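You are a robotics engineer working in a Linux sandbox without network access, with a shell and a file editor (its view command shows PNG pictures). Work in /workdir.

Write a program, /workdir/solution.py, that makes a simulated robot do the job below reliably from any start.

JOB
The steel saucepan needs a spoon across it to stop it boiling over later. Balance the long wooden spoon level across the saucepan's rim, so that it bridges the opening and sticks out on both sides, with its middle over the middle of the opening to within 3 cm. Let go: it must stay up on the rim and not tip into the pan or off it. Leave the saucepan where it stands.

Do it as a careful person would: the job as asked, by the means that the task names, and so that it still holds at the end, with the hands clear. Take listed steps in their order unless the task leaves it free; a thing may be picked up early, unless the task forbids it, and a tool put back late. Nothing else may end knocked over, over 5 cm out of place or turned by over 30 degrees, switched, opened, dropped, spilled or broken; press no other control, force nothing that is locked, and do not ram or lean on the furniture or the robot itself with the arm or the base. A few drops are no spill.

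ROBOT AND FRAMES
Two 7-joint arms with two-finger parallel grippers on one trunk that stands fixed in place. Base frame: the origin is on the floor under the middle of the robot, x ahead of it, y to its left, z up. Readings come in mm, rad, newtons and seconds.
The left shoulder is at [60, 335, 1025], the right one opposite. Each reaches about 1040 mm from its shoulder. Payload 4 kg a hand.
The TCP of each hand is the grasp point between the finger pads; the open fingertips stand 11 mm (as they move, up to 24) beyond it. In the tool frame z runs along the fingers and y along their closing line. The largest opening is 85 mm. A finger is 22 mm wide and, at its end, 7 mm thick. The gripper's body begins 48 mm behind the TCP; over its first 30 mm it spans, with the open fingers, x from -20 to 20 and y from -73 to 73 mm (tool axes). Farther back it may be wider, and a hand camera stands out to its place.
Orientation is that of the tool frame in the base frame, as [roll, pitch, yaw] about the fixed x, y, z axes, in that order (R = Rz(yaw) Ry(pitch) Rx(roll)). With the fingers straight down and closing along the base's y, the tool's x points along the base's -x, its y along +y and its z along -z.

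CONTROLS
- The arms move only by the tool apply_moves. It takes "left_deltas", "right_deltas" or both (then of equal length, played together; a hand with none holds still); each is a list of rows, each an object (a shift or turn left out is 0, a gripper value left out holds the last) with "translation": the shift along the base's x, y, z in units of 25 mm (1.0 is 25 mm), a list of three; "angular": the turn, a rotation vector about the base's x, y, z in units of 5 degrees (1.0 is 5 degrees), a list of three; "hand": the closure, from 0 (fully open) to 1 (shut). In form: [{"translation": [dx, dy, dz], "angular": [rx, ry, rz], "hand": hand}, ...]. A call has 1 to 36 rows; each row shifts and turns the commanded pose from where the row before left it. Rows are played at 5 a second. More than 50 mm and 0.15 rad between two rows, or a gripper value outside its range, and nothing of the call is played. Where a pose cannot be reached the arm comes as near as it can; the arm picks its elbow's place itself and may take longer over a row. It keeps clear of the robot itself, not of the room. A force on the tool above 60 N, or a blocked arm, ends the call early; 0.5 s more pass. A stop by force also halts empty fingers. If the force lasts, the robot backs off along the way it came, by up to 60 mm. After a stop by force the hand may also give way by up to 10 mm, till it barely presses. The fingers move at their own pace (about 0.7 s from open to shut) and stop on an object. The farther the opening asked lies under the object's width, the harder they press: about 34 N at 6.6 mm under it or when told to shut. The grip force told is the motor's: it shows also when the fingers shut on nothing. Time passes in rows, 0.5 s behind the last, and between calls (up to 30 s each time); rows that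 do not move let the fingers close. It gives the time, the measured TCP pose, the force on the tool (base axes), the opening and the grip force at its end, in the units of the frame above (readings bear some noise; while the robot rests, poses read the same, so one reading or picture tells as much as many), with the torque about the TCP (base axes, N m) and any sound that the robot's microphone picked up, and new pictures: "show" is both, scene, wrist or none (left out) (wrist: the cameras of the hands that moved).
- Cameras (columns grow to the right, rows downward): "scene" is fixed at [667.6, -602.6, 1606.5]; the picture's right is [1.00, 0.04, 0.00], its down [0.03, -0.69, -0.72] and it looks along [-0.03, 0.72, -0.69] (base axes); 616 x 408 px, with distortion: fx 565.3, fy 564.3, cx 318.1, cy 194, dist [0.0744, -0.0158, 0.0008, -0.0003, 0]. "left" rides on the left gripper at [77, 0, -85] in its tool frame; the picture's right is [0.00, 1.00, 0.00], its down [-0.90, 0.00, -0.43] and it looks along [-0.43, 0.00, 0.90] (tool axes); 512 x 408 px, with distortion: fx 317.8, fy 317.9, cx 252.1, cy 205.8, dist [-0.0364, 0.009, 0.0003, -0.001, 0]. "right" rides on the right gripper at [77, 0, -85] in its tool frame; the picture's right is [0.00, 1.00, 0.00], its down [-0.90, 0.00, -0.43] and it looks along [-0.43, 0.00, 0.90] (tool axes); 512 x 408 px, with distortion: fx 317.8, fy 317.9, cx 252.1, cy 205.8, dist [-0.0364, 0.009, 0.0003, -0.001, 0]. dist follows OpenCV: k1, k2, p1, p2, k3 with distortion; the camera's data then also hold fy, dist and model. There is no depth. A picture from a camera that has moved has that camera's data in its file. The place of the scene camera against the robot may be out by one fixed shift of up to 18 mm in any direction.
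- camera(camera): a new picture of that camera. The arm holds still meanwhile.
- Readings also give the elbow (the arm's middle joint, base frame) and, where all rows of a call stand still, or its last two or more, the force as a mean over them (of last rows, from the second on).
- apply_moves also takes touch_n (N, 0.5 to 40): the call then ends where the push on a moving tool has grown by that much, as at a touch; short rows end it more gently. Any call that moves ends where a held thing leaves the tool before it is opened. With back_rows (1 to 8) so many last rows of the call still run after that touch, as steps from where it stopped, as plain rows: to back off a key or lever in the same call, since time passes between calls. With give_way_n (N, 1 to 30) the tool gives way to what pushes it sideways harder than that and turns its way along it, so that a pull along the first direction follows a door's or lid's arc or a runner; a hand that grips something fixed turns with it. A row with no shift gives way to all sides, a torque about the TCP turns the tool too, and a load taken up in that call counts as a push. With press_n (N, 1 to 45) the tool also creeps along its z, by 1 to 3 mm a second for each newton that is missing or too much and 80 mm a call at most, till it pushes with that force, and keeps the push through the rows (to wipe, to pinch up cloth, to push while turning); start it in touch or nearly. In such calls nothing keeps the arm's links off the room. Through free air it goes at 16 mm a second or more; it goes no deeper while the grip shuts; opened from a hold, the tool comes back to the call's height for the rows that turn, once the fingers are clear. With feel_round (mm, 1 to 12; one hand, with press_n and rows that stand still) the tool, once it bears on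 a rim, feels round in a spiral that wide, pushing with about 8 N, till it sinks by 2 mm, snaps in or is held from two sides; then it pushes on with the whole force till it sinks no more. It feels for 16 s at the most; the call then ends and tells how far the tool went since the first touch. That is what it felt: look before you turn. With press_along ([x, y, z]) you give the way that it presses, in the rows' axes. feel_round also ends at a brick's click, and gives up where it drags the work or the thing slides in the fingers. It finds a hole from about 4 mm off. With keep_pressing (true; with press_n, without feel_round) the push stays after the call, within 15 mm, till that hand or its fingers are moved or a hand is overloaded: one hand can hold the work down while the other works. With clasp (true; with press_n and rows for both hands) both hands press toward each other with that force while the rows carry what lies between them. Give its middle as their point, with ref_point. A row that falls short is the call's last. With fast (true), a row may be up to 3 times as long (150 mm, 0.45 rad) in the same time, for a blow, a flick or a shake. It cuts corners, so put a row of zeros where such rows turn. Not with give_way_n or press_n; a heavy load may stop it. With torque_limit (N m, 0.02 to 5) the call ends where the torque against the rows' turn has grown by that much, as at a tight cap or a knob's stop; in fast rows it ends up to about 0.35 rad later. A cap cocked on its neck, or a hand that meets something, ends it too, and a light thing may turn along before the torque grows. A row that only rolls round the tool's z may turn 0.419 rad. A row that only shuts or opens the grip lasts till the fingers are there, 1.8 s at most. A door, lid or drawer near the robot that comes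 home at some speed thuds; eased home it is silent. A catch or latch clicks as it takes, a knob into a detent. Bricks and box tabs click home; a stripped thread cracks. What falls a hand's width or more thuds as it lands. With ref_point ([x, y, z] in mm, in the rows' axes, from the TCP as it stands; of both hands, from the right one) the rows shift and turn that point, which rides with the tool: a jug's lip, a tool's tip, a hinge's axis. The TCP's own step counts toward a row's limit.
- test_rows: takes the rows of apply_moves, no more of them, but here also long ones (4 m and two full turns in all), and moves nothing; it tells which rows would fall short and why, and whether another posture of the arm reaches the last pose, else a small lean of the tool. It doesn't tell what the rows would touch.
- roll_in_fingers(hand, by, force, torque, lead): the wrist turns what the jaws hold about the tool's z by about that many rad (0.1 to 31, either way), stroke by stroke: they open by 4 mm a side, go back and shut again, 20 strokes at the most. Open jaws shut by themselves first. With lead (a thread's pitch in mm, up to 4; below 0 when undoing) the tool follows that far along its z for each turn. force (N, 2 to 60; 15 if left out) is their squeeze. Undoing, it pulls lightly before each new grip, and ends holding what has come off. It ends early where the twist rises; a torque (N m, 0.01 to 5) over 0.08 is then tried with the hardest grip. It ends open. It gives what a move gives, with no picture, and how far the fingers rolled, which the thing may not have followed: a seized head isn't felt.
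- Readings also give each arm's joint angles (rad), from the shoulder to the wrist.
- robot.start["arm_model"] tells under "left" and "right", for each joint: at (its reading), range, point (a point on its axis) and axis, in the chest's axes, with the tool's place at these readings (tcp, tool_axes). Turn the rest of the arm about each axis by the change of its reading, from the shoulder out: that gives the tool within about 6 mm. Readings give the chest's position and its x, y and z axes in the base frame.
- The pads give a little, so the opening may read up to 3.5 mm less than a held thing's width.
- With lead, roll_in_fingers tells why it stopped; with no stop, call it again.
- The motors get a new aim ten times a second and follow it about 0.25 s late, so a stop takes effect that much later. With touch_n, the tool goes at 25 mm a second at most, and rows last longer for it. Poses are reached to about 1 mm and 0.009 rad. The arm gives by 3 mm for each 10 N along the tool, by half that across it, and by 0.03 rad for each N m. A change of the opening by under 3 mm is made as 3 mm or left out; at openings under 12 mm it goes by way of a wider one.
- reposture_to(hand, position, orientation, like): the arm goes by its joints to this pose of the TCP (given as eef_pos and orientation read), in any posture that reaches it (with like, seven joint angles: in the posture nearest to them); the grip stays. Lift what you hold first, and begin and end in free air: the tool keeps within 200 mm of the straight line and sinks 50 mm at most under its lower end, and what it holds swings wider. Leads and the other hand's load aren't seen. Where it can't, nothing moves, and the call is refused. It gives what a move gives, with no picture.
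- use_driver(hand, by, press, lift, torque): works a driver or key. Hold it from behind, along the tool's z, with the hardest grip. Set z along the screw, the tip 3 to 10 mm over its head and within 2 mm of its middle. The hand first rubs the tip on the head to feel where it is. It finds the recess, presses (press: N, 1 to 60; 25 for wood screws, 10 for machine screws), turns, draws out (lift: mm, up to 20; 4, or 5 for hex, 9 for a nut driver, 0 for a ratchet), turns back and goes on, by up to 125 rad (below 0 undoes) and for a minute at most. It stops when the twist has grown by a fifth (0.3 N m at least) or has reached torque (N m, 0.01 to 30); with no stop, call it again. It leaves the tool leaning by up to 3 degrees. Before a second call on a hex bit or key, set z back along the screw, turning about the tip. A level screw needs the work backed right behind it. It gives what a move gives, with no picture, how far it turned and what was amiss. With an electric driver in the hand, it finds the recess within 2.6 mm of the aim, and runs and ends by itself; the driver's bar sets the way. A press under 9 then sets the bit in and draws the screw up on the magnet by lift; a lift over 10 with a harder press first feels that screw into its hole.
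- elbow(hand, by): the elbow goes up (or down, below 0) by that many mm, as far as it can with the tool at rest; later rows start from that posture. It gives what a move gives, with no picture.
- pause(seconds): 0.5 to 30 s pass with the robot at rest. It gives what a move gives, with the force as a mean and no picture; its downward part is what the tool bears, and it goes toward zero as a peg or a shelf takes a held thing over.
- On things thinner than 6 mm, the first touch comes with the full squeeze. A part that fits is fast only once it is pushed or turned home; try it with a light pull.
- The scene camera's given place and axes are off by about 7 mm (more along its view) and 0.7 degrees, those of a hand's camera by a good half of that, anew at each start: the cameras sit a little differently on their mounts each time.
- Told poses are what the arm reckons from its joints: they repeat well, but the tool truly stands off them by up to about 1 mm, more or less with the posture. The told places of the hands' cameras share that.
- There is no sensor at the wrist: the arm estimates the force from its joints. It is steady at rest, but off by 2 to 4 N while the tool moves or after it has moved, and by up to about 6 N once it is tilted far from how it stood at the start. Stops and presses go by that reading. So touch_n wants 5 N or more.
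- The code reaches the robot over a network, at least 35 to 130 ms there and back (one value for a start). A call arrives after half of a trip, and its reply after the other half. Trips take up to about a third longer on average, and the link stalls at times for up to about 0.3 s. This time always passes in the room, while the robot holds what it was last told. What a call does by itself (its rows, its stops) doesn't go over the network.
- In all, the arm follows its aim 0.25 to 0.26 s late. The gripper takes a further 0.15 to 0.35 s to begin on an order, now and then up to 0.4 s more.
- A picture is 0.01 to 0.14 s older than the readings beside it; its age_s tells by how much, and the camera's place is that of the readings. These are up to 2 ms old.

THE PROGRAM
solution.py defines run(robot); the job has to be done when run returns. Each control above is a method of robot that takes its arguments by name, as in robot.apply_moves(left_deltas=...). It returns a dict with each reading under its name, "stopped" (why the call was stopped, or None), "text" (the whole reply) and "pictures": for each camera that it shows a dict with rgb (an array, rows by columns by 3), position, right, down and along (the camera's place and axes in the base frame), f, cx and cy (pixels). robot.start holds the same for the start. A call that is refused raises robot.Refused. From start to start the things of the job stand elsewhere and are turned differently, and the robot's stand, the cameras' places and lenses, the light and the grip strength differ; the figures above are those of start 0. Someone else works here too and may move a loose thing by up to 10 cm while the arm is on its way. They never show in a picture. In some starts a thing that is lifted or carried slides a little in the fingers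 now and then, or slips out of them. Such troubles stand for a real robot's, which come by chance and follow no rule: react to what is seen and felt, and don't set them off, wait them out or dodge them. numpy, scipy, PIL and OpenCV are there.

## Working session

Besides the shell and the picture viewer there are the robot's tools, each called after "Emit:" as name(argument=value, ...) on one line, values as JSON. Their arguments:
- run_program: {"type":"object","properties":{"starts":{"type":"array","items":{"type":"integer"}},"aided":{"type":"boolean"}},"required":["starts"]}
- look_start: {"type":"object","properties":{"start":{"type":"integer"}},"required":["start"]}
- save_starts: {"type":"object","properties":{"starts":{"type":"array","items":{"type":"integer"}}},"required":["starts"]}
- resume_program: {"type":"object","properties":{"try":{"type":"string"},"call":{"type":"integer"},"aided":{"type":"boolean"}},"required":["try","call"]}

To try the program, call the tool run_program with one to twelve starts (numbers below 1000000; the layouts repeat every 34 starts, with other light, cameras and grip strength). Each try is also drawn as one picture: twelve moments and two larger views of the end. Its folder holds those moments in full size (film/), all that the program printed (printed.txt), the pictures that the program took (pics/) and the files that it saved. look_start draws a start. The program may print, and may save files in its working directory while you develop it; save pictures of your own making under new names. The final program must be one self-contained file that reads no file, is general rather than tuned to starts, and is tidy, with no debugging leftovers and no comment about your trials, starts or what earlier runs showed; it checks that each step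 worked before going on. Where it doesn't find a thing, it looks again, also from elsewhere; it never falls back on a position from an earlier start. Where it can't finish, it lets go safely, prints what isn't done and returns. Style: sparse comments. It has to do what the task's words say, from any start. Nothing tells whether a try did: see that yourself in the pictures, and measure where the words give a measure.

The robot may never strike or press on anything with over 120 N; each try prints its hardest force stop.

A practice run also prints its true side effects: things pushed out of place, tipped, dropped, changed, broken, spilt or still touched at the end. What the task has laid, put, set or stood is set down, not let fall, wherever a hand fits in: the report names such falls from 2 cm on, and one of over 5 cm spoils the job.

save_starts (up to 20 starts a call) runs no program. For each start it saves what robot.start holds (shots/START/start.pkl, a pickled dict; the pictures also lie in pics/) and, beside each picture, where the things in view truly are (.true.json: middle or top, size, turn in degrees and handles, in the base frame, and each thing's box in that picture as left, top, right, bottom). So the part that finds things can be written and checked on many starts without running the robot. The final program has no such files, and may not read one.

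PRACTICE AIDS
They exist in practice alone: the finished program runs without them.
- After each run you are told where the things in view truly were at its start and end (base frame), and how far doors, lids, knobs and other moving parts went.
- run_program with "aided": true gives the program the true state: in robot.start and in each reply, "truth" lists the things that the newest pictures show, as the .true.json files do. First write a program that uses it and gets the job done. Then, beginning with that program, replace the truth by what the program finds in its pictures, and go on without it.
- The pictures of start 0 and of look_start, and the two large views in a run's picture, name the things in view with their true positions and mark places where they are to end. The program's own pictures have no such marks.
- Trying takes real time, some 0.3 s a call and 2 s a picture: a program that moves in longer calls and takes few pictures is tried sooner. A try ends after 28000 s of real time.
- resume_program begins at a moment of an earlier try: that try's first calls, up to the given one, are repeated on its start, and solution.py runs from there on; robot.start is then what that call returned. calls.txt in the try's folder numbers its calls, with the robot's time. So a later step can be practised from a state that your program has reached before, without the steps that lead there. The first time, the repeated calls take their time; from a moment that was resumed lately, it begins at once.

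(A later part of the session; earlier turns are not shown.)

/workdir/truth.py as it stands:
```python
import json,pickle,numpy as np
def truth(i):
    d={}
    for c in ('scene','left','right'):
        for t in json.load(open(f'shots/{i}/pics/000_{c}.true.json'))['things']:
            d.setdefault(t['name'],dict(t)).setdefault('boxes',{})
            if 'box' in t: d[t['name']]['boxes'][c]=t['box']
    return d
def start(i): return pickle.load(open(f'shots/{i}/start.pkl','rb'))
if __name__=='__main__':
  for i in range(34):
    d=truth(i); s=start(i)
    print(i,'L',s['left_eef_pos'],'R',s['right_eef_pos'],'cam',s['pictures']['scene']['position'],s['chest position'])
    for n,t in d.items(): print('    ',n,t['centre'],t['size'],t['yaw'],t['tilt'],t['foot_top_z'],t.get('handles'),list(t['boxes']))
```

```bash
cd /workdir; ls runs/003_start0 runs/003_start0/pics; cat runs/003_start0/calls.txt | cut -c1-200; grep -v '^right\|^chest' runs/003_start0/printed.txt | cut -c1-600
```

```text
runs/003_start0:
calls.txt
film
film.png
pics
printed.txt
solution.py

runs/003_start0/pics:
000_left.json
000_left.png
000_right.json
000_right.png
000_scene.json
000_scene.png
003_left.json
003_left.png
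003_scene.json
003_scene.png
004_left.json
004_left.png
005_left.json
005_left.png
006_left.json
006_left.png
007_left.json
007_left.png
010_left.json
010_left.png
010_scene.json
010_scene.png
011_left.json
011_left.png
011_scene.json
011_scene.png
012_left.json
012_left.png
012_scene.json
012_scene.png
013_left.json
013_left.png
013_scene.json
013_scene.png
014_left.json
014_left.png
014_scene.json
014_scene.png
1 0.1 s test_rows
2 0.1 s test_rows
3 2.9 s apply_moves
4 4.3 s apply_moves
5 6.2 s apply_moves
6 7.1 s apply_moves
7 9.3 s apply_moves
8 10.1 s apply_moves
9 11.3 s apply_moves
10 12.3 s apply_moves
11 13.8 s apply_moves
12 14.7 s apply_moves
13 16.1 s apply_moves
[{'name': 'wooden spoon', 'centre': [656.0, 105.0, 923.0], 'size': [299.0, 48.0, 16.0], 'yaw': -90.0, 'tilt': 1, 'foot_top_z': [913.0, 933.0], 'handles': [[656.0, 164.0, 922.0]]}, {'name': 'saucepan', 'centre': [797.0, -150.0, 963.0], 'size': [344.0, 178.0, 97.0], 'yaw': 0.0, 'tilt': 0, 'foot_top_z': [914.0, 1011.0], 'handles': [[907.0, -150.0, 999.0]]}, {'name': 'cereal bowl', 'centre': [654.0, -450.0, 948.0], 'size': [150.0, 148.0, 68.0], 'yaw': -180.0, 'tilt': 0, 'foot_top_z': [914.0, 982.0]}]
{'stopped': None, 'text': 'every row is in reach', 'every row is in reach': '', 'truth': [{'name': 'wooden spoon', 'centre': [656.0, 105.0, 923.0], 'size': [299.0, 48.0, 16.0], 'yaw': -90.0, 'tilt': 1, 'foot_top_z': [913.0, 933.0], 'handles': [[656.0, 164.0, 922.0]]}, {'name': 'saucepan', 'centre': [797.0, -150.0, 963.0], 'size': [344.0, 178.0, 97.0], 'yaw': 0.0, 'tilt': 0, 'foot_top_z': [914.0, 1011.0], 'handles': [[907.0, -150.0, 999.0]]}, {'name': 'cereal bowl', 'centre': [654.0, -450.0, 948.0], 'size': [150.0, 148.0, 68.0], 'yaw': -180.0, 'tilt': 0, 'foot_top_z': [914.0, 982.0]}], 'picture
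{'stopped': None, 'text': 'left hand would fall short: row 1 (row 1: joint 6, 7 at its end (1 is at the shoulder); short by 35.0 mm and 0.559 rad; another posture of the arm reaches the last pose)', 'left hand would fall short': 'row 1 (row 1: joint 6, 7 at its end (1 is at the shoulder); short by 35.0 mm and 0.559 rad; another posture of the arm reaches the last pose)', 'truth': [{'name': 'wooden spoon', 'centre': [656.0, 105.0, 923.0], 'size': [299.0, 48.0, 16.0], 'yaw': -90.0, 'tilt': 1, 'foot_top_z': [913.0, 933.0], 'handles': [[656.0, 164.0, 922.0]]}, {'name': 'saucepan', 'centre': [797.0
go [ 656.  105. 1200.] 
 time_s: 2.9
left_eef_pos: [579.4, 118.4, 1174.4]
left_orientation: [-3.138, -0.002, -2.113]
left_ft_force: [0.9, 0.7, -1.1]
left_moment: [-0.05, 0.29, 0.04]
left_width: 85.1
left_grip_force: 0.1
left_joint angles: [0.384, 0.735, 0.0, 0.351, -0.002, 2.054, 1.73]
left_elbow: [323.1, 229.1, 1337.0]
left hand out of reach, approached as far as the arm can: row 9 (row 9: joint 6 at its end (1 is at the shoulder); short by 10.0 mm and 0.052 rad)
left joints allow a turn about the tool's z of: [1.396, -4.887]
go [ 656.  105. 1100.] 
 time_s: 4.3
left_eef_pos: [631.9, 109.7, 1120.4]
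left_orientation: [-3.135, 0.004, -1.733]
left_ft_force: [0.7, 1.2, -0.4]
left_moment: [-0.21, 0.18, 0.07]
left_width: 85.1
left_grip_force: 0.0
left_joint angles: [0.372, 0.925, 0.042, 0.14, -0.031, 2.072, 1.37]
left_elbow: [375.0, 213.0, 1278.0]
left hand out of reach, approached as far as the arm can: row 4 (row 4: joint 6 at its end (1 is at the shoulder); short by 11.0 mm and 0.052 rad)
left joints allow a turn about the tool's z of: [1.571, -4.363]
go [ 656.   90. 1010.] 
 time_s: 6.2
left_eef_pos: [655.7, 90.0, 1010.7]
left_orientation: [-3.138, -0.003, -1.574]
left_ft_force: [1.6, 1.2, -0.7]
left_moment: [-0.17, 0.27, 0.13]
left_width: 42.5
left_grip_force: 0.0
left_joint angles: [0.391, 0.892, 0.044, 0.578, -0.037, 1.667, 1.208]
left_elbow: [364.9, 209.9, 1288.9]
left joints allow a turn about the tool's z of: [1.92, -4.363]
go [656.  90. 950.] 
 time_s: 7.1
left_eef_pos: [655.9, 90.0, 950.1]
left_orientation: [-3.141, -0.002, -1.574]
left_ft_force: [2.5, -0.1, 0.1]
left_moment: [-0.03, 0.42, 0.11]
left_width: 42.5
left_grip_force: 0.0
left_joint angles: [0.391, 0.897, 0.037, 0.761, -0.031, 1.484, 1.208]
left_elbow: [366.0, 209.0, 1287.0]
left joints allow a turn about the tool's z of: [2.094, -4.538]
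go [656.  90. 925.] 
 time_s: 9.3
left_eef_pos: [655.9, 90.2, 936.5]
left_orientation: [-3.141, -0.002, -1.574]
left_ft_force: [0.8, 0.9, 0.7]
left_moment: [-0.1, 0.3, 0.12]
left_width: 41.9
left_grip_force: 0.0
left_joint angles: [0.391, 0.902, 0.033, 0.794, -0.028, 1.445, 1.206]
left_elbow: [368.0, 209.0, 1285.0]
left joints allow a turn about the tool's z of: [2.094, -4.538]
stopped in row 8 (left hand): the force on the tool changed by as much as was asked; the commanded pose now lies on the row's line, as far along as the tool got
go [655.9  90.2 942.5] 
 time_s: 10.1
left_eef_pos: [655.7, 90.0, 942.6]
left_orientation: [3.142, -0.002, -1.565]
left_ft_force: [1.9, -0.2, -1.7]
left_moment: [0.04, 0.41, 0.0]
left_width: 42.5
left_grip_force: 0.0
left_joint angles: [0.391, 0.899, 0.035, 0.784, -0.03, 1.459, 1.197]
left_elbow: [365.8, 208.9, 1287.1]
left joints allow a turn about the tool's z of: [2.094, -4.538]
go [655.7  90.  942.6] 
 time_s: 11.3
left_eef_pos: [655.7, 89.8, 942.1]
left_orientation: [-3.141, 0.003, -1.573]
left_ft_force: [2.1, 0.4, -1.6]
left_moment: [-0.1, 0.42, 0.15]
left_width: 11.2
left_grip_force: 34.0
left_joint angles: [0.394, 0.902, 0.035, 0.777, -0.024, 1.464, 1.203]
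left_elbow: [367.0, 208.2, 1285.0]
left joints allow a turn about the tool's z of: [2.094, -4.538]
go [655.7  90.  972.6] 
 time_s: 12.3
left_eef_pos: [655.9, 89.9, 972.8]
left_orientation: [-3.141, 0.003, -1.573]
left_ft_force: [1.6, 0.4, -1.7]
left_moment: [0.02, 0.41, -0.14]
left_width: 11.2
left_grip_force: 6.1
left_joint angles: [0.393, 0.895, 0.033, 0.691, -0.023, 1.557, 1.201]
left_elbow: [365.8, 209.0, 1288.0]
left joints allow a turn about the tool's z of: [1.92, -4.538]
go [ 655.7   90.  1102.6] 
 time_s: 13.8
left_eef_pos: [655.6, 90.8, 1071.3]
left_orientation: [3.14, 0.002, -1.566]
left_ft_force: [1.4, 0.4, -0.7]
left_moment: [0.0, 0.31, 0.01]
left_width: 11.2
left_grip_force: 34.1
left_joint angles: [0.38, 1.033, 0.037, 0.075, -0.035, 2.037, 1.187]
left_elbow: [397.1, 200.9, 1240.0]
left hand out of reach, approached as far as the arm can: row 4 (row 4: joint 4, 6 at its end (1 is at the shoulder); short by 31.0 mm and 0.0 rad)
left joints allow a turn about the tool's z of: [1.745, -4.189]
go [ 714. -165. 1100.] 
 time_s: 14.7
left_eef_pos: [655.5, 85.2, 1071.0]
left_orientation: [-3.14, -0.002, -1.566]
left_ft_force: [1.4, 1.4, -1.2]
left_moment: [-0.12, 0.37, 0.0]
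left_width: 11.2
left_grip_force: 33.2
left_joint angles: [0.387, 1.056, 0.037, 0.019, -0.037, 2.063, 1.176]
left_elbow: [401.0, 195.9, 1231.9]
left hand out of reach, approached as far as the arm can: row 1 (row 1: joint 4, 6 at its end (1 is at the shoulder); short by 28.0 mm and 0.0 rad)
left joints allow a turn about the tool's z of: [1.745, -4.189]
go [ 714. -165. 1050.] 
 time_s: 16.1
left_eef_pos: [655.6, 81.2, 1069.6]
left_orientation: [-3.136, -0.002, -1.564]
left_ft_force: [1.8, 1.3, -0.7]
left_moment: [-0.17, 0.41, -0.05]
left_width: 11.2
left_grip_force: 32.9
left_joint angles: [0.394, 1.051, 0.054, 0.038, -0.052, 2.047, 1.173]
left_elbow: [398.9, 193.8, 1233.9]
left hand out of reach, approached as far as the arm can: row 1 (row 1: joint 4, 6 at its end (1 is at the shoulder); short by 28.0 mm and 0.0 rad)
left joints allow a turn about the tool's z of: [1.745, -4.189]
Traceback (most recent call last):
  File "solution.py", line 49, in run
    a.go(h,[t[0],t[1],1015],R,step=2,touch_n=5,show='both')
    ~~~~^^^^^^^^^^^^^^^^^^^^^^^^^^^^^^^^^^^^^^^^^^^^^^^^^^^
  File "solution.py", line 18, in go
    r=s.r.apply_moves(**{h+'_deltas':[row]*n},**kw)
Refused: the rows must be a list of 1 to 36 entries
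```

View /workdir/runs/003_start0/film.png

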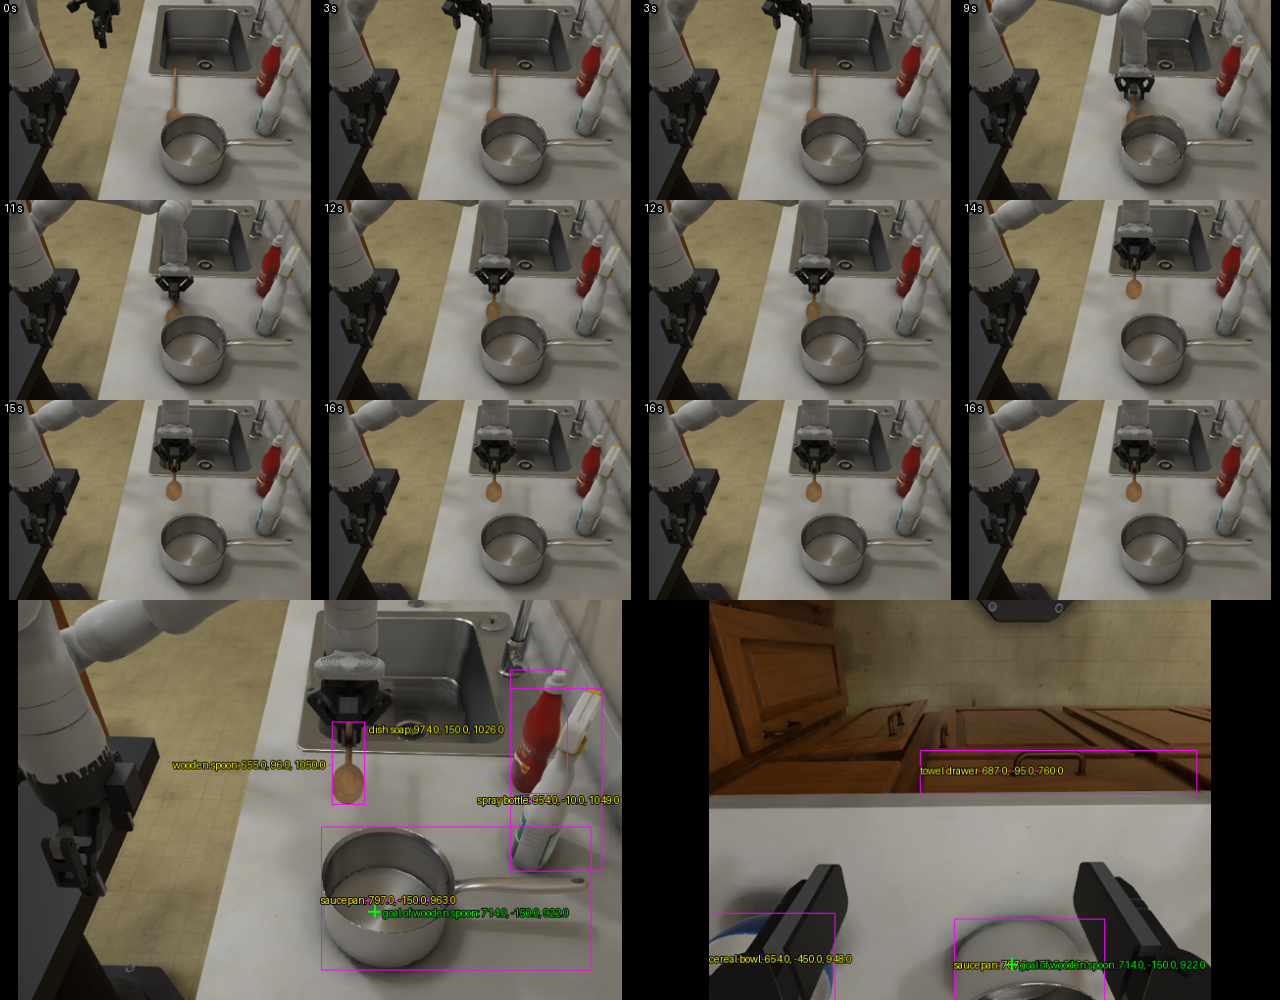

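```bash
cd /workdir; cat > mont.py <<'E'
import sys,cv2,numpy as np
def mont(files,out,cols=3,scale=1.0):
    ims=[]
    for f in files:
        im=cv2.imread(f) if isinstance(f,str) else f
        im=cv2.resize(im,None,fx=scale,fy=scale,interpolation=cv2.INTER_CUBIC if scale>=1 else cv2.INTER_AREA)
        if isinstance(f,str): cv2.putText(im,'/'.join(f.split('/')[-3::2]),(3,14),0,0.45,(0,255,255),1)
        ims.append(im)
    H=max(i.shape[0] for i in ims);W=max(i.shape[1] for i in ims)
    ims=[np.pad(i,((0,H-i.shape[0]),(0,W-i.shape[1]),(0,0))) for i in ims]
    while len(ims)%cols: ims.append(np.zeros_like(ims[0]))
    cv2.imwrite(out,np.vstack([np.hstack(ims[r:r+cols]) for r in range(0,len(ims),cols)]))
if __name__=='__main__':
    mont(sys.argv[4:],sys.argv[1],int(sys.argv[2]),float(sys.argv[3]))
E
P=runs/003_start0/pics; python mont.py mine/a.png 3 1 $P/00[3-7]_left.png $P/01[0-3]_left.png; python - <<'E'
import cv2,numpy as np
from mont import mont
def crop(i,x0,y0,x1,y1,s):
    im=cv2.imread(f'shots/{i}/pics/000_scene.png')[y0:y1,x0:x1]
    return cv2.resize(im,None,fx=s,fy=s,interpolation=cv2.INTER_CUBIC)
mont([crop(18,0,0,280,130,3),crop(31,0,0,200,200,3),crop(3,200,180,580,360,2.4),crop(4,330,0,540,250,2.4)],'mine/b.png',2)
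E
```

```text
(no output)
```

View /workdir/mine/a.png

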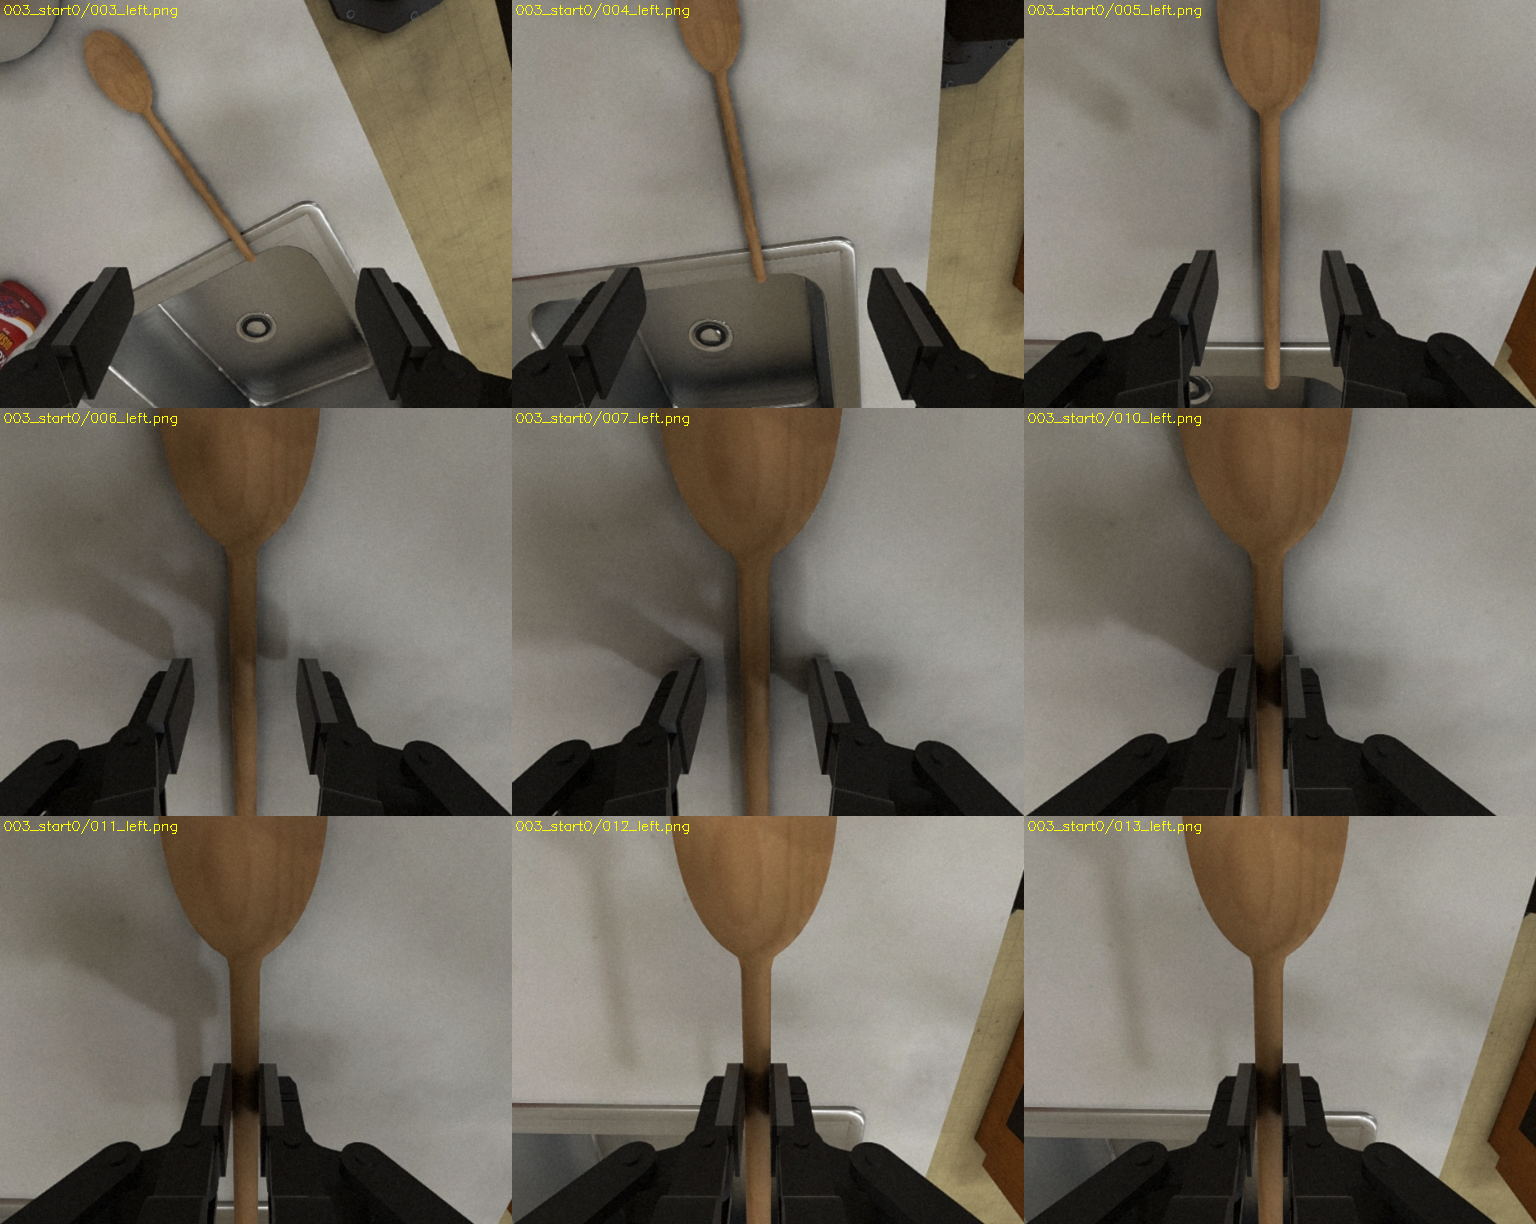

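View /workdir/mine/b.png

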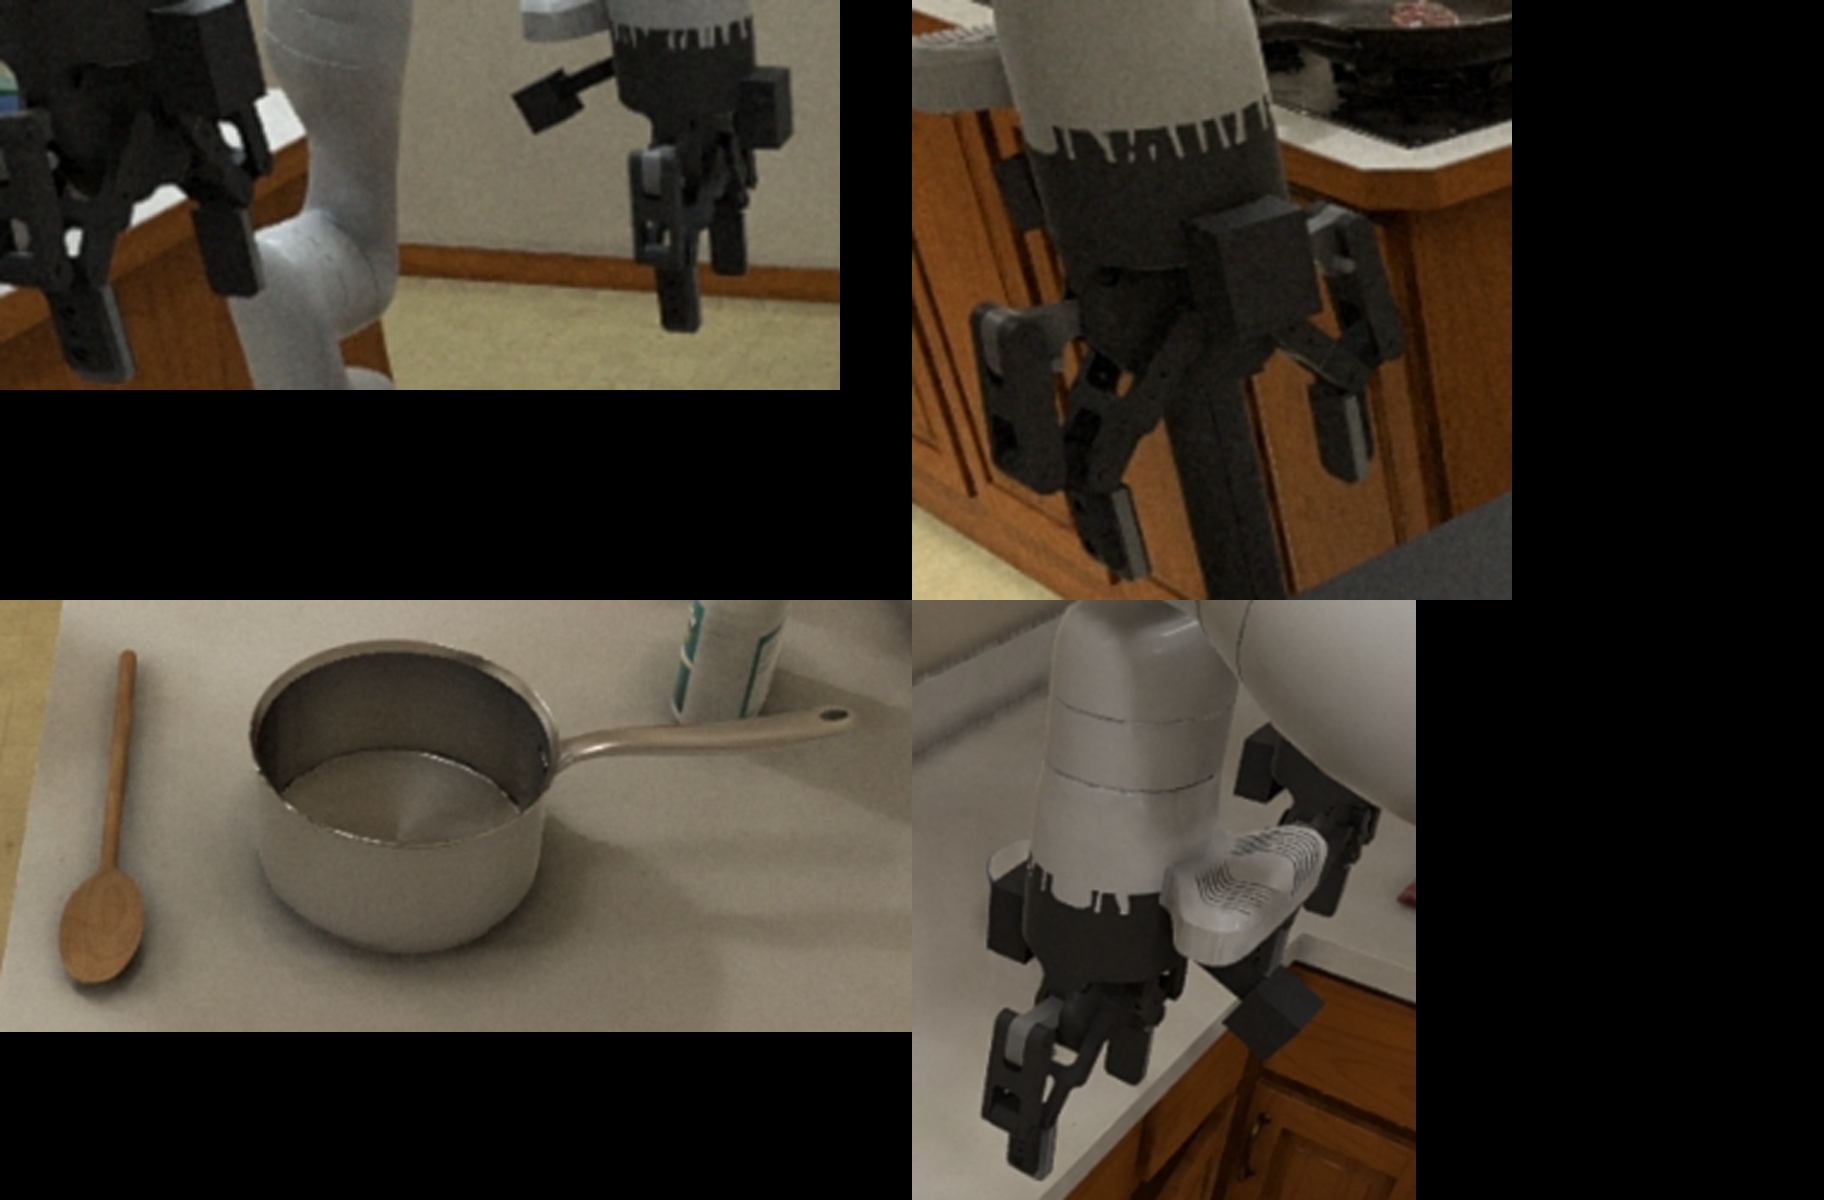

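```bash
cd /workdir; mkdir -p dev; cat > dev/plan0.py <<'E'
import numpy as np, itertools, sys
sys.path.insert(0,'/workdir')
from truth import truth
from scipy.spatial.transform import Rotation as Rot
SH={'left':np.array([60,335,1025.]),'right':np.array([60,-335,1025.])}
def att(yaw,pitch,roll):
    return Rot.from_euler('ZXY',[yaw,roll,-pitch]).as_matrix()@np.diag([1,-1,-1.])
def balls():
    b=[(0,0,-75,30),(0,0,-110,43),(-45,0,-100,28),(77,0,-95,28),(60,25,-150,28),(60,-25,-150,28)]
    b+=[(0,0,z,48) for z in (-160,-210,-260,-310)]
    for y,z,r in [(20,12,10),(23,-8,12),(38,-28,14),(46,-50,15),(53,-72,15)]: b+=[(0,y,z,r),(0,-y,z,r)]
    return np.array(b,float)
B=balls()
def pan_dist(P,pc,hy):
    d=P[...,:2]-pc
    a=np.linalg.norm(d,axis=-1)-89; h=P[...,2]-1011
    body=np.where((a<0)&(h<0),np.maximum(a,h),np.hypot(np.maximum(a,0),np.maximum(h,0)))
    e=np.array([np.cos(hy),np.sin(hy)])
    t=np.clip(d@e,89,245)
    hd=np.sqrt(((d-t[...,None]*e)**2).sum(-1)+(P[...,2]-999)**2)-14
    return np.minimum(body,hd)
def plan(c,yaw,pc,hy,senses=(1,-1)):
    u=np.array([np.cos(yaw),np.sin(yaw),0]); out=[]
    ps=np.radians(np.arange(-180,180,10))
    for arm,sense,s,th,ro in itertools.product(SH,senses,(-55,-40,-20,0,20,40),(0,15,25,35,45),(0,-8,8,-15,15)):
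        R=att(yaw+(sense<0)*np.pi,np.radians(th),np.radians(ro))
        tcp=c+s*u-R@np.array([-11*min(1,th/25),0,23.5]); tcp[2]=c[2]-6+11*np.sin(np.radians(th))+23.5*np.cos(np.radians(th))
        cl=(pan_dist(tcp+B[:,:3]@R.T,pc,hy)-B[:,3]).min()
        if cl<8: continue
        w=tcp-309.5*R[:,2]
        r1=np.linalg.norm(w-SH[arm]); r2=np.linalg.norm(w+[0,0,120]-SH[arm])
        rel=w-c; a=ps-yaw
        W=np.stack([pc[0]+rel[0]*np.cos(a)-rel[1]*np.sin(a),pc[1]+rel[0]*np.sin(a)+rel[1]*np.cos(a),0*a+w[2]+120],1)
        r3=np.linalg.norm(W-SH[arm],axis=1)
        off=np.abs(np.sin(ps-hy))
        rr=np.maximum(r3,max(r1,r2))
        cost=np.maximum(rr-680,0)**2/100+abs(ro)/2+th/10+abs(s-20)/20+np.abs((a+np.pi)%(2*np.pi)-np.pi)*2+(sense<0)*3+np.maximum(25-cl,0)/4+np.where((off<0.55)|(rr>725),1e3,0)
        k=cost.argmin()
        out.append((round(cost[k],1),arm,sense,s,th,ro,round(np.degrees(ps[k])),round(cl),round(r1),round(r2),round(r3[k])))
    return min(out) if out else None
if __name__=='__main__':
  for i in range(34):
    d=truth(i); sp=d['wooden spoon']; pan=d['saucepan']; hy=np.radians(pan['yaw'])
    pc=np.array(pan['centre'][:2])-83*np.array([np.cos(hy),np.sin(hy)]); c=np.array(sp['centre']); c[2]=920
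    print(i,c[:2],pc.round(),pan['yaw'],plan(c,np.radians(sp['yaw']),pc,hy),'\n\t\t\t\t\t',plan(c,np.radians(sp['yaw']),pc,hy,(1,)))
E
python dev/plan0.py | sed 's/np.float64//g'
```

```text
0 [656. 105.] [ 714. -150.] 0.0 ((5.5), 'left', 1, 20, 45, 0, -60, 139, 611, 648, 678) 
					 ((5.5), 'left', 1, 20, 45, 0, -60, 139, 611, 648, 678)
1 [551. -68.] [ 682. -150.] 0.0 ((5.2), 'left', 1, 20, 45, 0, -70, 27, 545, 586, 672) 
					 ((5.2), 'left', 1, 20, 45, 0, -70, 27, 545, 586, 672)
2 [592. -31.] [ 687. -338.] -179.0 ((3.4), 'right', 1, 40, 0, 0, -140, 97, 634, 685, 688) 
					 ((3.4), 'right', 1, 40, 0, 0, -140, 97, 634, 685, 688)
3 [ 525. -204.] [ 700. -250.] 0.0 ((3.9), 'right', 1, 20, 25, 0, -50, 30, 559, 612, 672) 
					 ((3.9), 'right', 1, 20, 25, 0, -50, 30, 559, 612, 672)
4 [505. 160.] [ 817. -121.] 90.0 ((8.2), 'right', -1, 20, 35, 0, -140, 222, 559, 606, 673) 
					 ((8.8), 'left', 1, -20, 45, 0, -30, 255, 470, 517, 684)
5 [ 625. -360.] [ 760. -316.] 0.0 ((7.6), 'right', -1, 20, 35, 0, -120, 26, 632, 674, 683) 
					 ((10.2), 'right', 1, 40, 0, 15, -110, 34, 527, 586, 690)
6 [508.  71.] [ 626. -200.] 0.0 ((0.1), 'right', 1, 20, 0, 0, -90, 95, 632, 683, 671) 
					 ((0.1), 'right', 1, 20, 0, 0, -90, 95, 632, 683, 671)
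7 [ 538. -224.] [ 724. -250.] 0.0 ((4.2), 'right', 1, 20, 25, 0, -40, 34, 562, 614, 678) 
					 ((4.2), 'right', 1, 20, 25, 0, -40, 34, 562, 614, 678)
8 [ 513. -129.] [ 779. -226.] 119.0 ((5.9), 'right', 1, 20, 35, 0, -20, 98, 607, 651, 657) 
					 ((5.9), 'right', 1, 20, 35, 0, -20, 98, 607, 651, 657)
9 [611.   9.] [ 641. -297.] -16.0 ((4.8), 'right', 1, 20, 0, 8, -90, 99, 638, 689, 633) 
					 ((4.8), 'right', 1, 20, 0, 8, -90, 99, 638, 689, 633)
10 [561.  11.] [ 714. -200.] 0.0 ((5.9), 'right', -1, 20, 15, 0, -130, 80, 598, 650, 680) 
					 ((6.5), 'left', 1, 20, 45, 0, -40, 134, 531, 573, 685)
11 [559. -20.] [ 688. -250.] 0.0 ((3.9), 'right', 1, 40, 0, 0, -140, 57, 611, 665, 691) 
					 ((3.9), 'right', 1, 40, 0, 0, -140, 57, 611, 665, 691)
12 [750.  75.] [801. 224.] 135.0 ((12.1), 'left', 1, 40, 35, 8, -10, 15, 615, 658, 671) 
					 ((12.1), 'left', 1, 40, 35, 8, -10, 15, 615, 658, 671)
13 [515.  97.] [ 660. -200.] 0.0 ((2.6), 'right', 1, 40, 0, 0, -100, 116, 640, 691, 691) 
					 ((2.6), 'right', 1, 40, 0, 0, -100, 116, 640, 691, 691)
14 [570.  44.] [ 760. -220.] 0.0 ((6.9), 'right', -1, 20, 25, 0, -130, 132, 592, 642, 681) 
					 ((8.9), 'left', 1, -40, 45, 0, -50, 250, 527, 569, 682)
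15 [818.  16.] [ 775. -259.] -175.0 ((1049.5), 'left', 1, -55, 45, 15, -80, 232, 707, 738, 729) 
					 ((1049.5), 'left', 1, -55, 45, 15, -80, 232, 707, 738, 729)
16 [579. -79.] [ 760. -294.] 0.0 ((7.1), 'right', -1, 20, 25, 0, -130, 96, 564, 616, 685) 
					 ((7.9), 'right', 1, 20, 25, 8, -50, 150, 631, 678, 680)
17 [578.  -4.] [ 614. -322.] 0.0 ((1.3), 'right', 1, 40, 0, 0, -90, 89, 634, 686, 652) 
					 ((1.3), 'right', 1, 40, 0, 0, -90, 89, 634, 686, 652)
18 [565. -25.] [ 728. -200.] 0.0 ((6.3), 'right', -1, 20, 15, 0, -140, 68, 587, 641, 683) 
					 ((7.0), 'left', 1, 0, 45, 0, -50, 127, 539, 580, 682)
19 [530. 122.] [ 666. -145.] -83.0 ((5.2), 'left', 1, 20, 35, 0, -40, 168, 502, 554, 675) 
					 ((5.2), 'left', 1, 20, 35, 0, -40, 168, 502, 554, 675)
20 [ 526. -288.] [ 707. -294.] 77.0 ((3.8), 'right', 1, 20, 25, 0, -60, 25, 529, 584, 685) 
					 ((3.8), 'right', 1, 20, 25, 0, -60, 25, 529, 584, 685)
21 [510. -30.] [ 523. -340.] 8.0 ((0.0), 'right', 1, 20, 0, 0, -90, 98, 577, 633, 576) 
					 ((0.0), 'right', 1, 20, 0, 0, -90, 98, 577, 633, 576)
22 [789.  -5.] [ 760. -285.] 0.0 ((26.6), 'left', 1, -55, 45, 15, -70, 236, 680, 712, 705) 
					 ((26.6), 'left', 1, -55, 45, 15, -70, 236, 680, 712, 705)
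23 [668.  52.] [ 641. -288.] 1.0 ((6.6), 'left', 1, 0, 45, 0, -60, 242, 625, 661, 681) 
					 ((6.6), 'left', 1, 0, 45, 0, -60, 242, 625, 661, 681)
24 [561.  56.] [ 622. -200.] 0.0 ((4.0), 'right', 1, 20, 0, 8, -90, 62, 626, 678, 628) 
					 ((4.0), 'right', 1, 20, 0, 8, -90, 62, 626, 678, 628)
25 [661. -18.] [ 789. -150.] 0.0 ((8.2), 'left', 1, -20, 45, 0, -40, 88, 624, 660, 679) 
					 ((8.2), 'left', 1, -20, 45, 0, -40, 88, 624, 660, 679)
26 [546. -20.] [ 656. -200.] 0.0 ((1.8), 'right', 1, 20, 0, 0, -120, 25, 610, 663, 689) 
					 ((1.8), 'right', 1, 20, 0, 0, -120, 25, 610, 663, 689)
27 [ 668. -174.] [ 810. -235.] 0.0 ((12.7), 'right', 1, 20, 35, 15, -50, 30, 646, 685, 677) 
					 ((12.7), 'right', 1, 20, 35, 15, -50, 30, 646, 685, 677)
28 [ 510. -128.] [ 701. -160.] 71.0 ((4.5), 'right', 1, 20, 25, 0, -40, 40, 585, 635, 685) 
					 ((4.5), 'right', 1, 20, 25, 0, -40, 40, 585, 635, 685)
29 [587.  22.] [ 820. -144.] -86.0 ((8.2), 'right', -1, 20, 35, 0, -140, 102, 574, 620, 673) 
					 ((9.3), 'left', 1, -40, 45, 0, -40, 198, 545, 586, 683)
30 [628. 103.] [ 613. -150.] 0.0 ((3.9), 'left', 1, 20, 35, 0, -80, 121, 596, 641, 681) 
					 ((3.9), 'left', 1, 20, 35, 0, -80, 121, 596, 641, 681)
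31 [510. 119.] [ 683. -192.] 91.0 ((5.7), 'right', 1, 20, 0, 8, -130, 110, 632, 683, 686) 
					 ((5.7), 'right', 1, 20, 0, 8, -130, 110, 632, 683, 686)
32 [570. -96.] [ 760. -230.] 0.0 ((6.9), 'right', -1, 20, 25, 0, -130, 56, 553, 606, 681) 
					 ((8.3), 'right', 1, 20, 25, 8, -40, 100, 615, 662, 681)
33 [518.  67.] [ 661. -156.] 82.0 ((2.8), 'right', 1, 40, 0, 0, -140, 64, 625, 677, 683) 
					 ((2.8), 'right', 1, 40, 0, 0, -140, 64, 625, 677, 683)
```

```bash
cd /workdir; cat > solution.py <<'E'
import itertools, json
import numpy as np
from scipy.spatial.transform import Rotation as Rot

SH={'left':np.array([60,335,1025.]),'right':np.array([60,-335,1025.])}
SIDE={'left':1,'right':-1}
rad=np.radians
def wrap(a): return (a+np.pi)%(2*np.pi)-np.pi
def att(yaw,pitch,roll=0):
    return Rot.from_euler('ZXY',[yaw,roll,-pitch]).as_matrix()@np.diag([1,-1,-1.])
def balls():
    b=[(0,0,-75,30),(0,0,-110,43),(-45,0,-100,28),(77,0,-95,28),(60,25,-150,28),(60,-25,-150,28)]
    b+=[(0,0,z,48) for z in (-160,-210,-260,-310)]
    for y,z,r in [(20,12,10),(23,-8,12),(38,-28,14),(46,-50,15),(53,-72,15)]: b+=[(0,y,z,r),(0,-y,z,r)]
    return np.array(b,float)
B=balls()
def pan_dist(P,pc,hy):
    d=P[...,:2]-pc
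    a=np.linalg.norm(d,axis=-1)-89; h=P[...,2]-1011
    body=np.where((a<0)&(h<0),np.maximum(a,h),np.hypot(np.maximum(a,0),np.maximum(h,0)))
    e=np.array([np.cos(hy),np.sin(hy)])
    t=np.clip(d@e,89,245)
    hd=np.sqrt(((d-t[...,None]*e)**2).sum(-1)+(P[...,2]-999)**2)-14
    return np.minimum(body,hd)
def tcp_for(pt,R):
    corner=np.array([-11*min(1,R[2,0]/0.4),0,23.5])
    t=pt-R@corner
    t[2]=pt[2]-6+11*abs(R[2,0])+23.5*abs(R[2,2])
    return t
def plan(c,yaw,pc,hy):
    u=np.array([np.cos(yaw),np.sin(yaw),0]); out=[]
    ps=np.radians(np.arange(-180,180,10))
    for arm,sense,s,th,sk in itertools.product(SH,(1,-1),(-55,-40,-20,0,20,40),(15,25,35,45),(0,-12,12,-24,24)):
        y=yaw+(sense<0)*np.pi+rad(sk)
        R=att(y,rad(th))
        tcp=tcp_for(c+s*u,R)
        cl=(pan_dist(tcp+B[:,:3]@R.T,pc,hy)-B[:,3]).min()
        if cl<8: continue
        az=np.arctan2(*(tcp-SH[arm])[1::-1]); az2=np.arctan2(*(pc-SH[arm][:2])[::-1])
        if abs(wrap(y-az))>rad(140): continue
        w=tcp-309.5*R[:,2]
        r1=np.linalg.norm(w-SH[arm]); r2=np.linalg.norm(w+[0,0,125]-SH[arm])
        u2=np.array([np.cos(yaw+rad(sk)),np.sin(yaw+rad(sk)),0])
        rel=w-(c+s*u-s*u2); a=wrap(ps-yaw-rad(sk))
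        W=np.stack([pc[0]+rel[0]*np.cos(a)-rel[1]*np.sin(a),pc[1]+rel[0]*np.sin(a)+rel[1]*np.cos(a),0*a+w[2]+125],1)
        r3=np.linalg.norm(W-SH[arm],axis=1)
        off=np.abs(np.sin(ps-hy))
        rr=np.maximum(r3,max(r1,r2))
        cost=np.maximum(rr-680,0)**2/100+abs(sk)/2+abs(th-35)/10+abs(s-15)/20+np.abs(a)*2+(sense<0)*3+np.maximum(25-cl,0)/4+np.where((off<0.55)|(rr>727),1e3,0)
        k=cost.argmin()
        out.append((round(cost[k],1),arm,sense,s,th,sk,a[k],round(cl),round(r1),round(r2),round(r3[k])))
    return min(out)

class A:
    def __init__(s,robot): s.r=robot; s.last=dict(robot.start); s.log=[]; s.T={}; s.note(robot.start,'start')
    def note(s,r,tag):
        for t in r.get('truth',[]): s.T[t['name']]=t
        s.log.append({'tag':tag,'time':r.get('time_s'),'truth':r.get('truth'),'pics':list(r.get('pictures') or {}),**{k:s.last[k] for k in s.last if k.startswith(('left_','right_'))}})
        json.dump(s.log,open('log.json','w'))
    def state(s,h):
        p=np.array(s.last[h+'_eef_pos']); R=Rot.from_euler('xyz',s.last[h+'_orientation']).as_matrix()
        y,ro,pi=Rot.from_matrix(R@np.diag([1,-1,-1.])).as_euler('ZXY')
        j7=s.last[h+'_joint angles'][6]
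        az=np.arctan2(*(p-SH[h])[1::-1]); guess=az-SIDE[h]*j7
        return np.r_[p,guess+wrap(y-guess),-pi,ro]
    def rows(s,h,q,n,hand):
        q0=s.state(h); out=[]; prev=q0
        for k in range(1,n+1):
            f=k/n
            if n>4: f=0.5*f+0.25*(1-np.cos(np.pi*f))
            c=q0+(q-q0)*f
            row={'translation':list((c[:3]-prev[:3])/25),'angular':list(np.degrees(Rot.from_matrix(att(*c[3:])@att(*prev[3:]).T).as_rotvec())/5)}
            if hand is not None: row['hand']=hand
            out.append(row); prev=c
        return out
    def go(s,tag,goals,hand=None,step=35,**kw):
        n=1; G={}
        for h,q in goals.items():
            q=np.array(q,float); az=np.arctan2(*(q[:3]-SH[h])[1::-1]); q[3]=az+wrap(q[3]-az); G[h]=q
            d=q-s.state(h)
            n=max(n,int(np.ceil(np.linalg.norm(d[:3])/step)),int(np.ceil(np.linalg.norm(d[3:])/0.105)))
        rows={h+'_deltas':s.rows(h,q,n,hand) for h,q in G.items()}
        for k in range(0,n,36):
            kk=dict(kw)
            if k+36<n: kk.pop('show',None)
            r=s.r.apply_moves(**{a:b[k:k+36] for a,b in rows.items()},**kk)
            s.last.update(r); s.note(r,tag)
            if r['stopped']: break
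        extra=[l for l in r['text'].split('\n') if not l.startswith(('left_','right_','chest','time','left joints','right joints'))]
        for h in G: print(tag,r['time_s'],h,np.round(G[h][:3]),'err',np.round(s.state(h)-G[h],2)[:3],'w',r[h+'_width'],'gf',r[h+'_grip_force'],'F',r[h+'_ft_force'],'j',r[h+'_joint angles'][3:],r['stopped'],extra)
        if 'show' in kw: s.tell()
        return r
    def cam(s,tag,*names):
        for n in names:
            r=s.r.camera(camera=n); s.last.update(r); s.note(r,tag)
        s.tell()
    def tell(s):
        sp=s.T['wooden spoon']; pan=s.T['saucepan']
        print('      spoon',sp['centre'],sp['yaw'],sp['tilt'],sp['foot_top_z'],sp['handles'],'pan',pan['centre'],pan['yaw'])
    def things(s):
        sp=s.T['wooden spoon']; pan=s.T['saucepan']; hy=rad(pan['yaw'])
        c=np.array(sp['centre']); c[2]-=2
        return c,rad(sp['yaw']),np.array(pan['centre'][:2])-83*np.array([np.cos(hy),np.sin(hy)]),hy

def aim(C,T):
    d=np.array(T,float)-C; yaw=np.arctan2(d[1],d[0]); pitch=np.arctan2(np.hypot(d[0],d[1]),-d[2])+rad(25.5-8)
    return np.r_[np.array(C)-att(yaw,pitch)@[77,0,-85],yaw,pitch,0]

def run(robot):
    a=A(robot)
    ym=(a.state('left')[1]+a.state('right')[1])/2
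    look={h:aim([440,ym+SIDE[h]*230,1400],[700,ym+SIDE[h]*60,930]) for h in SH}
    a.go('survey',look,show='both')
    c,yaw,pc,hy=a.things()
    pl=plan(c,yaw,pc,hy); print(pl)
    h=pl[1]; o='left' if h=='right' else 'right'
    F=np.r_[(c[:2]+pc)/2,960]
    a.go('park',{o:aim([450,F[1]+SIDE[o]*480,1400],F)})
    for k in range(4):
        _,h2,sense,s,th,sk,turn=pl[:7]
        if h2!=h:
            a.go('park',{h:aim([450,F[1]+SIDE[h]*480,1400],F)}); h,o=o,h
        u=np.array([np.cos(yaw),np.sin(yaw),0]); y=yaw+(sense<0)*np.pi+rad(sk)
        R=att(y,rad(th)); g=np.r_[tcp_for(c+s*u,R),y,rad(th),0]
        up=np.array([0,0,1,0,0,0.])
        hov=g+125*up
        a.go('hover0',{h:hov+np.r_[-40*R[:,2],0,0,0]},hand=0.45,show='both'); a.cam('hover0',o)
        c2,yaw2,pc2,hy2=a.things()
        if np.linalg.norm(c2-c)<3 and np.linalg.norm(pc2-pc)<3:
            a.go('hover1',{h:g+45*up},show='wrist')
            c2,yaw2,pc2,hy2=a.things()
            if np.linalg.norm(c2-c)<3 and np.linalg.norm(pc2-pc)<3: break
            a.go('back',{h:hov})
        print('MOVED')
        c,yaw,pc,hy=c2,yaw2,pc2,hy2
        pl=plan(c,yaw,pc,hy); print(pl)
    a.go('near',{h:g+10*up},hand=0.58)
    a.go('touch',{h:g-6*up},step=2,touch_n=6,show='wrist')
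    q=a.state(h)
    a.go('close',{h:q+1.0*up})
    r=robot.apply_moves(**{h+'_deltas':[{'hand':x} for x in (0.63,0.68,0.73,0.78,0.83,0.88,1,1)]},show='wrist'); a.last.update(r); a.note(r,'closed'); a.tell()
    q=a.state(h)
    a.go('lift0',{h:q+20*up},step=10,show='wrist')
    a.go('lift1',{h:q+125*up},step=25,show='both'); a.cam('lift1',o)
    c2,yaw2,pc,hy=a.things()
    q=a.state(h); rel=q[:3]-c2
    rel=Rot.from_euler('z',turn).apply(rel)
    t=q.copy(); t[:2]=pc+rel[:2]; t[3]+=turn
    a.go('over',{h:t},step=25,show='both'); a.cam('over',o)
    c2,yaw2,pc,hy=a.things()
    if a.last[h+'_width']<5: print('LOST'); a.go('end',look,show='both'); return
    t[:2]+=pc-c2[:2]
    a.go('low',{h:t-15*up},step=10)
    a.go('rim',{h:t-50*up},step=2,touch_n=5,show='both'); a.cam('rim',o)
    q=a.state(h)
    a.go('open',{h:q},hand=0.6,show='wrist')
    a.go('away',{h:q+40*up+np.r_[-30*att(*q[3:])[:,2],0,0,0]},step=15,show='wrist')
    F=np.r_[pc,1000]
    a.go('end0',{h:aim([480,F[1]+SIDE[h]*200,1400],F)},hand=0,show='both'); a.cam('end0',o)
    robot.pause(seconds=3); a.cam('end1','scene')
E
```

```text
(no output)
```

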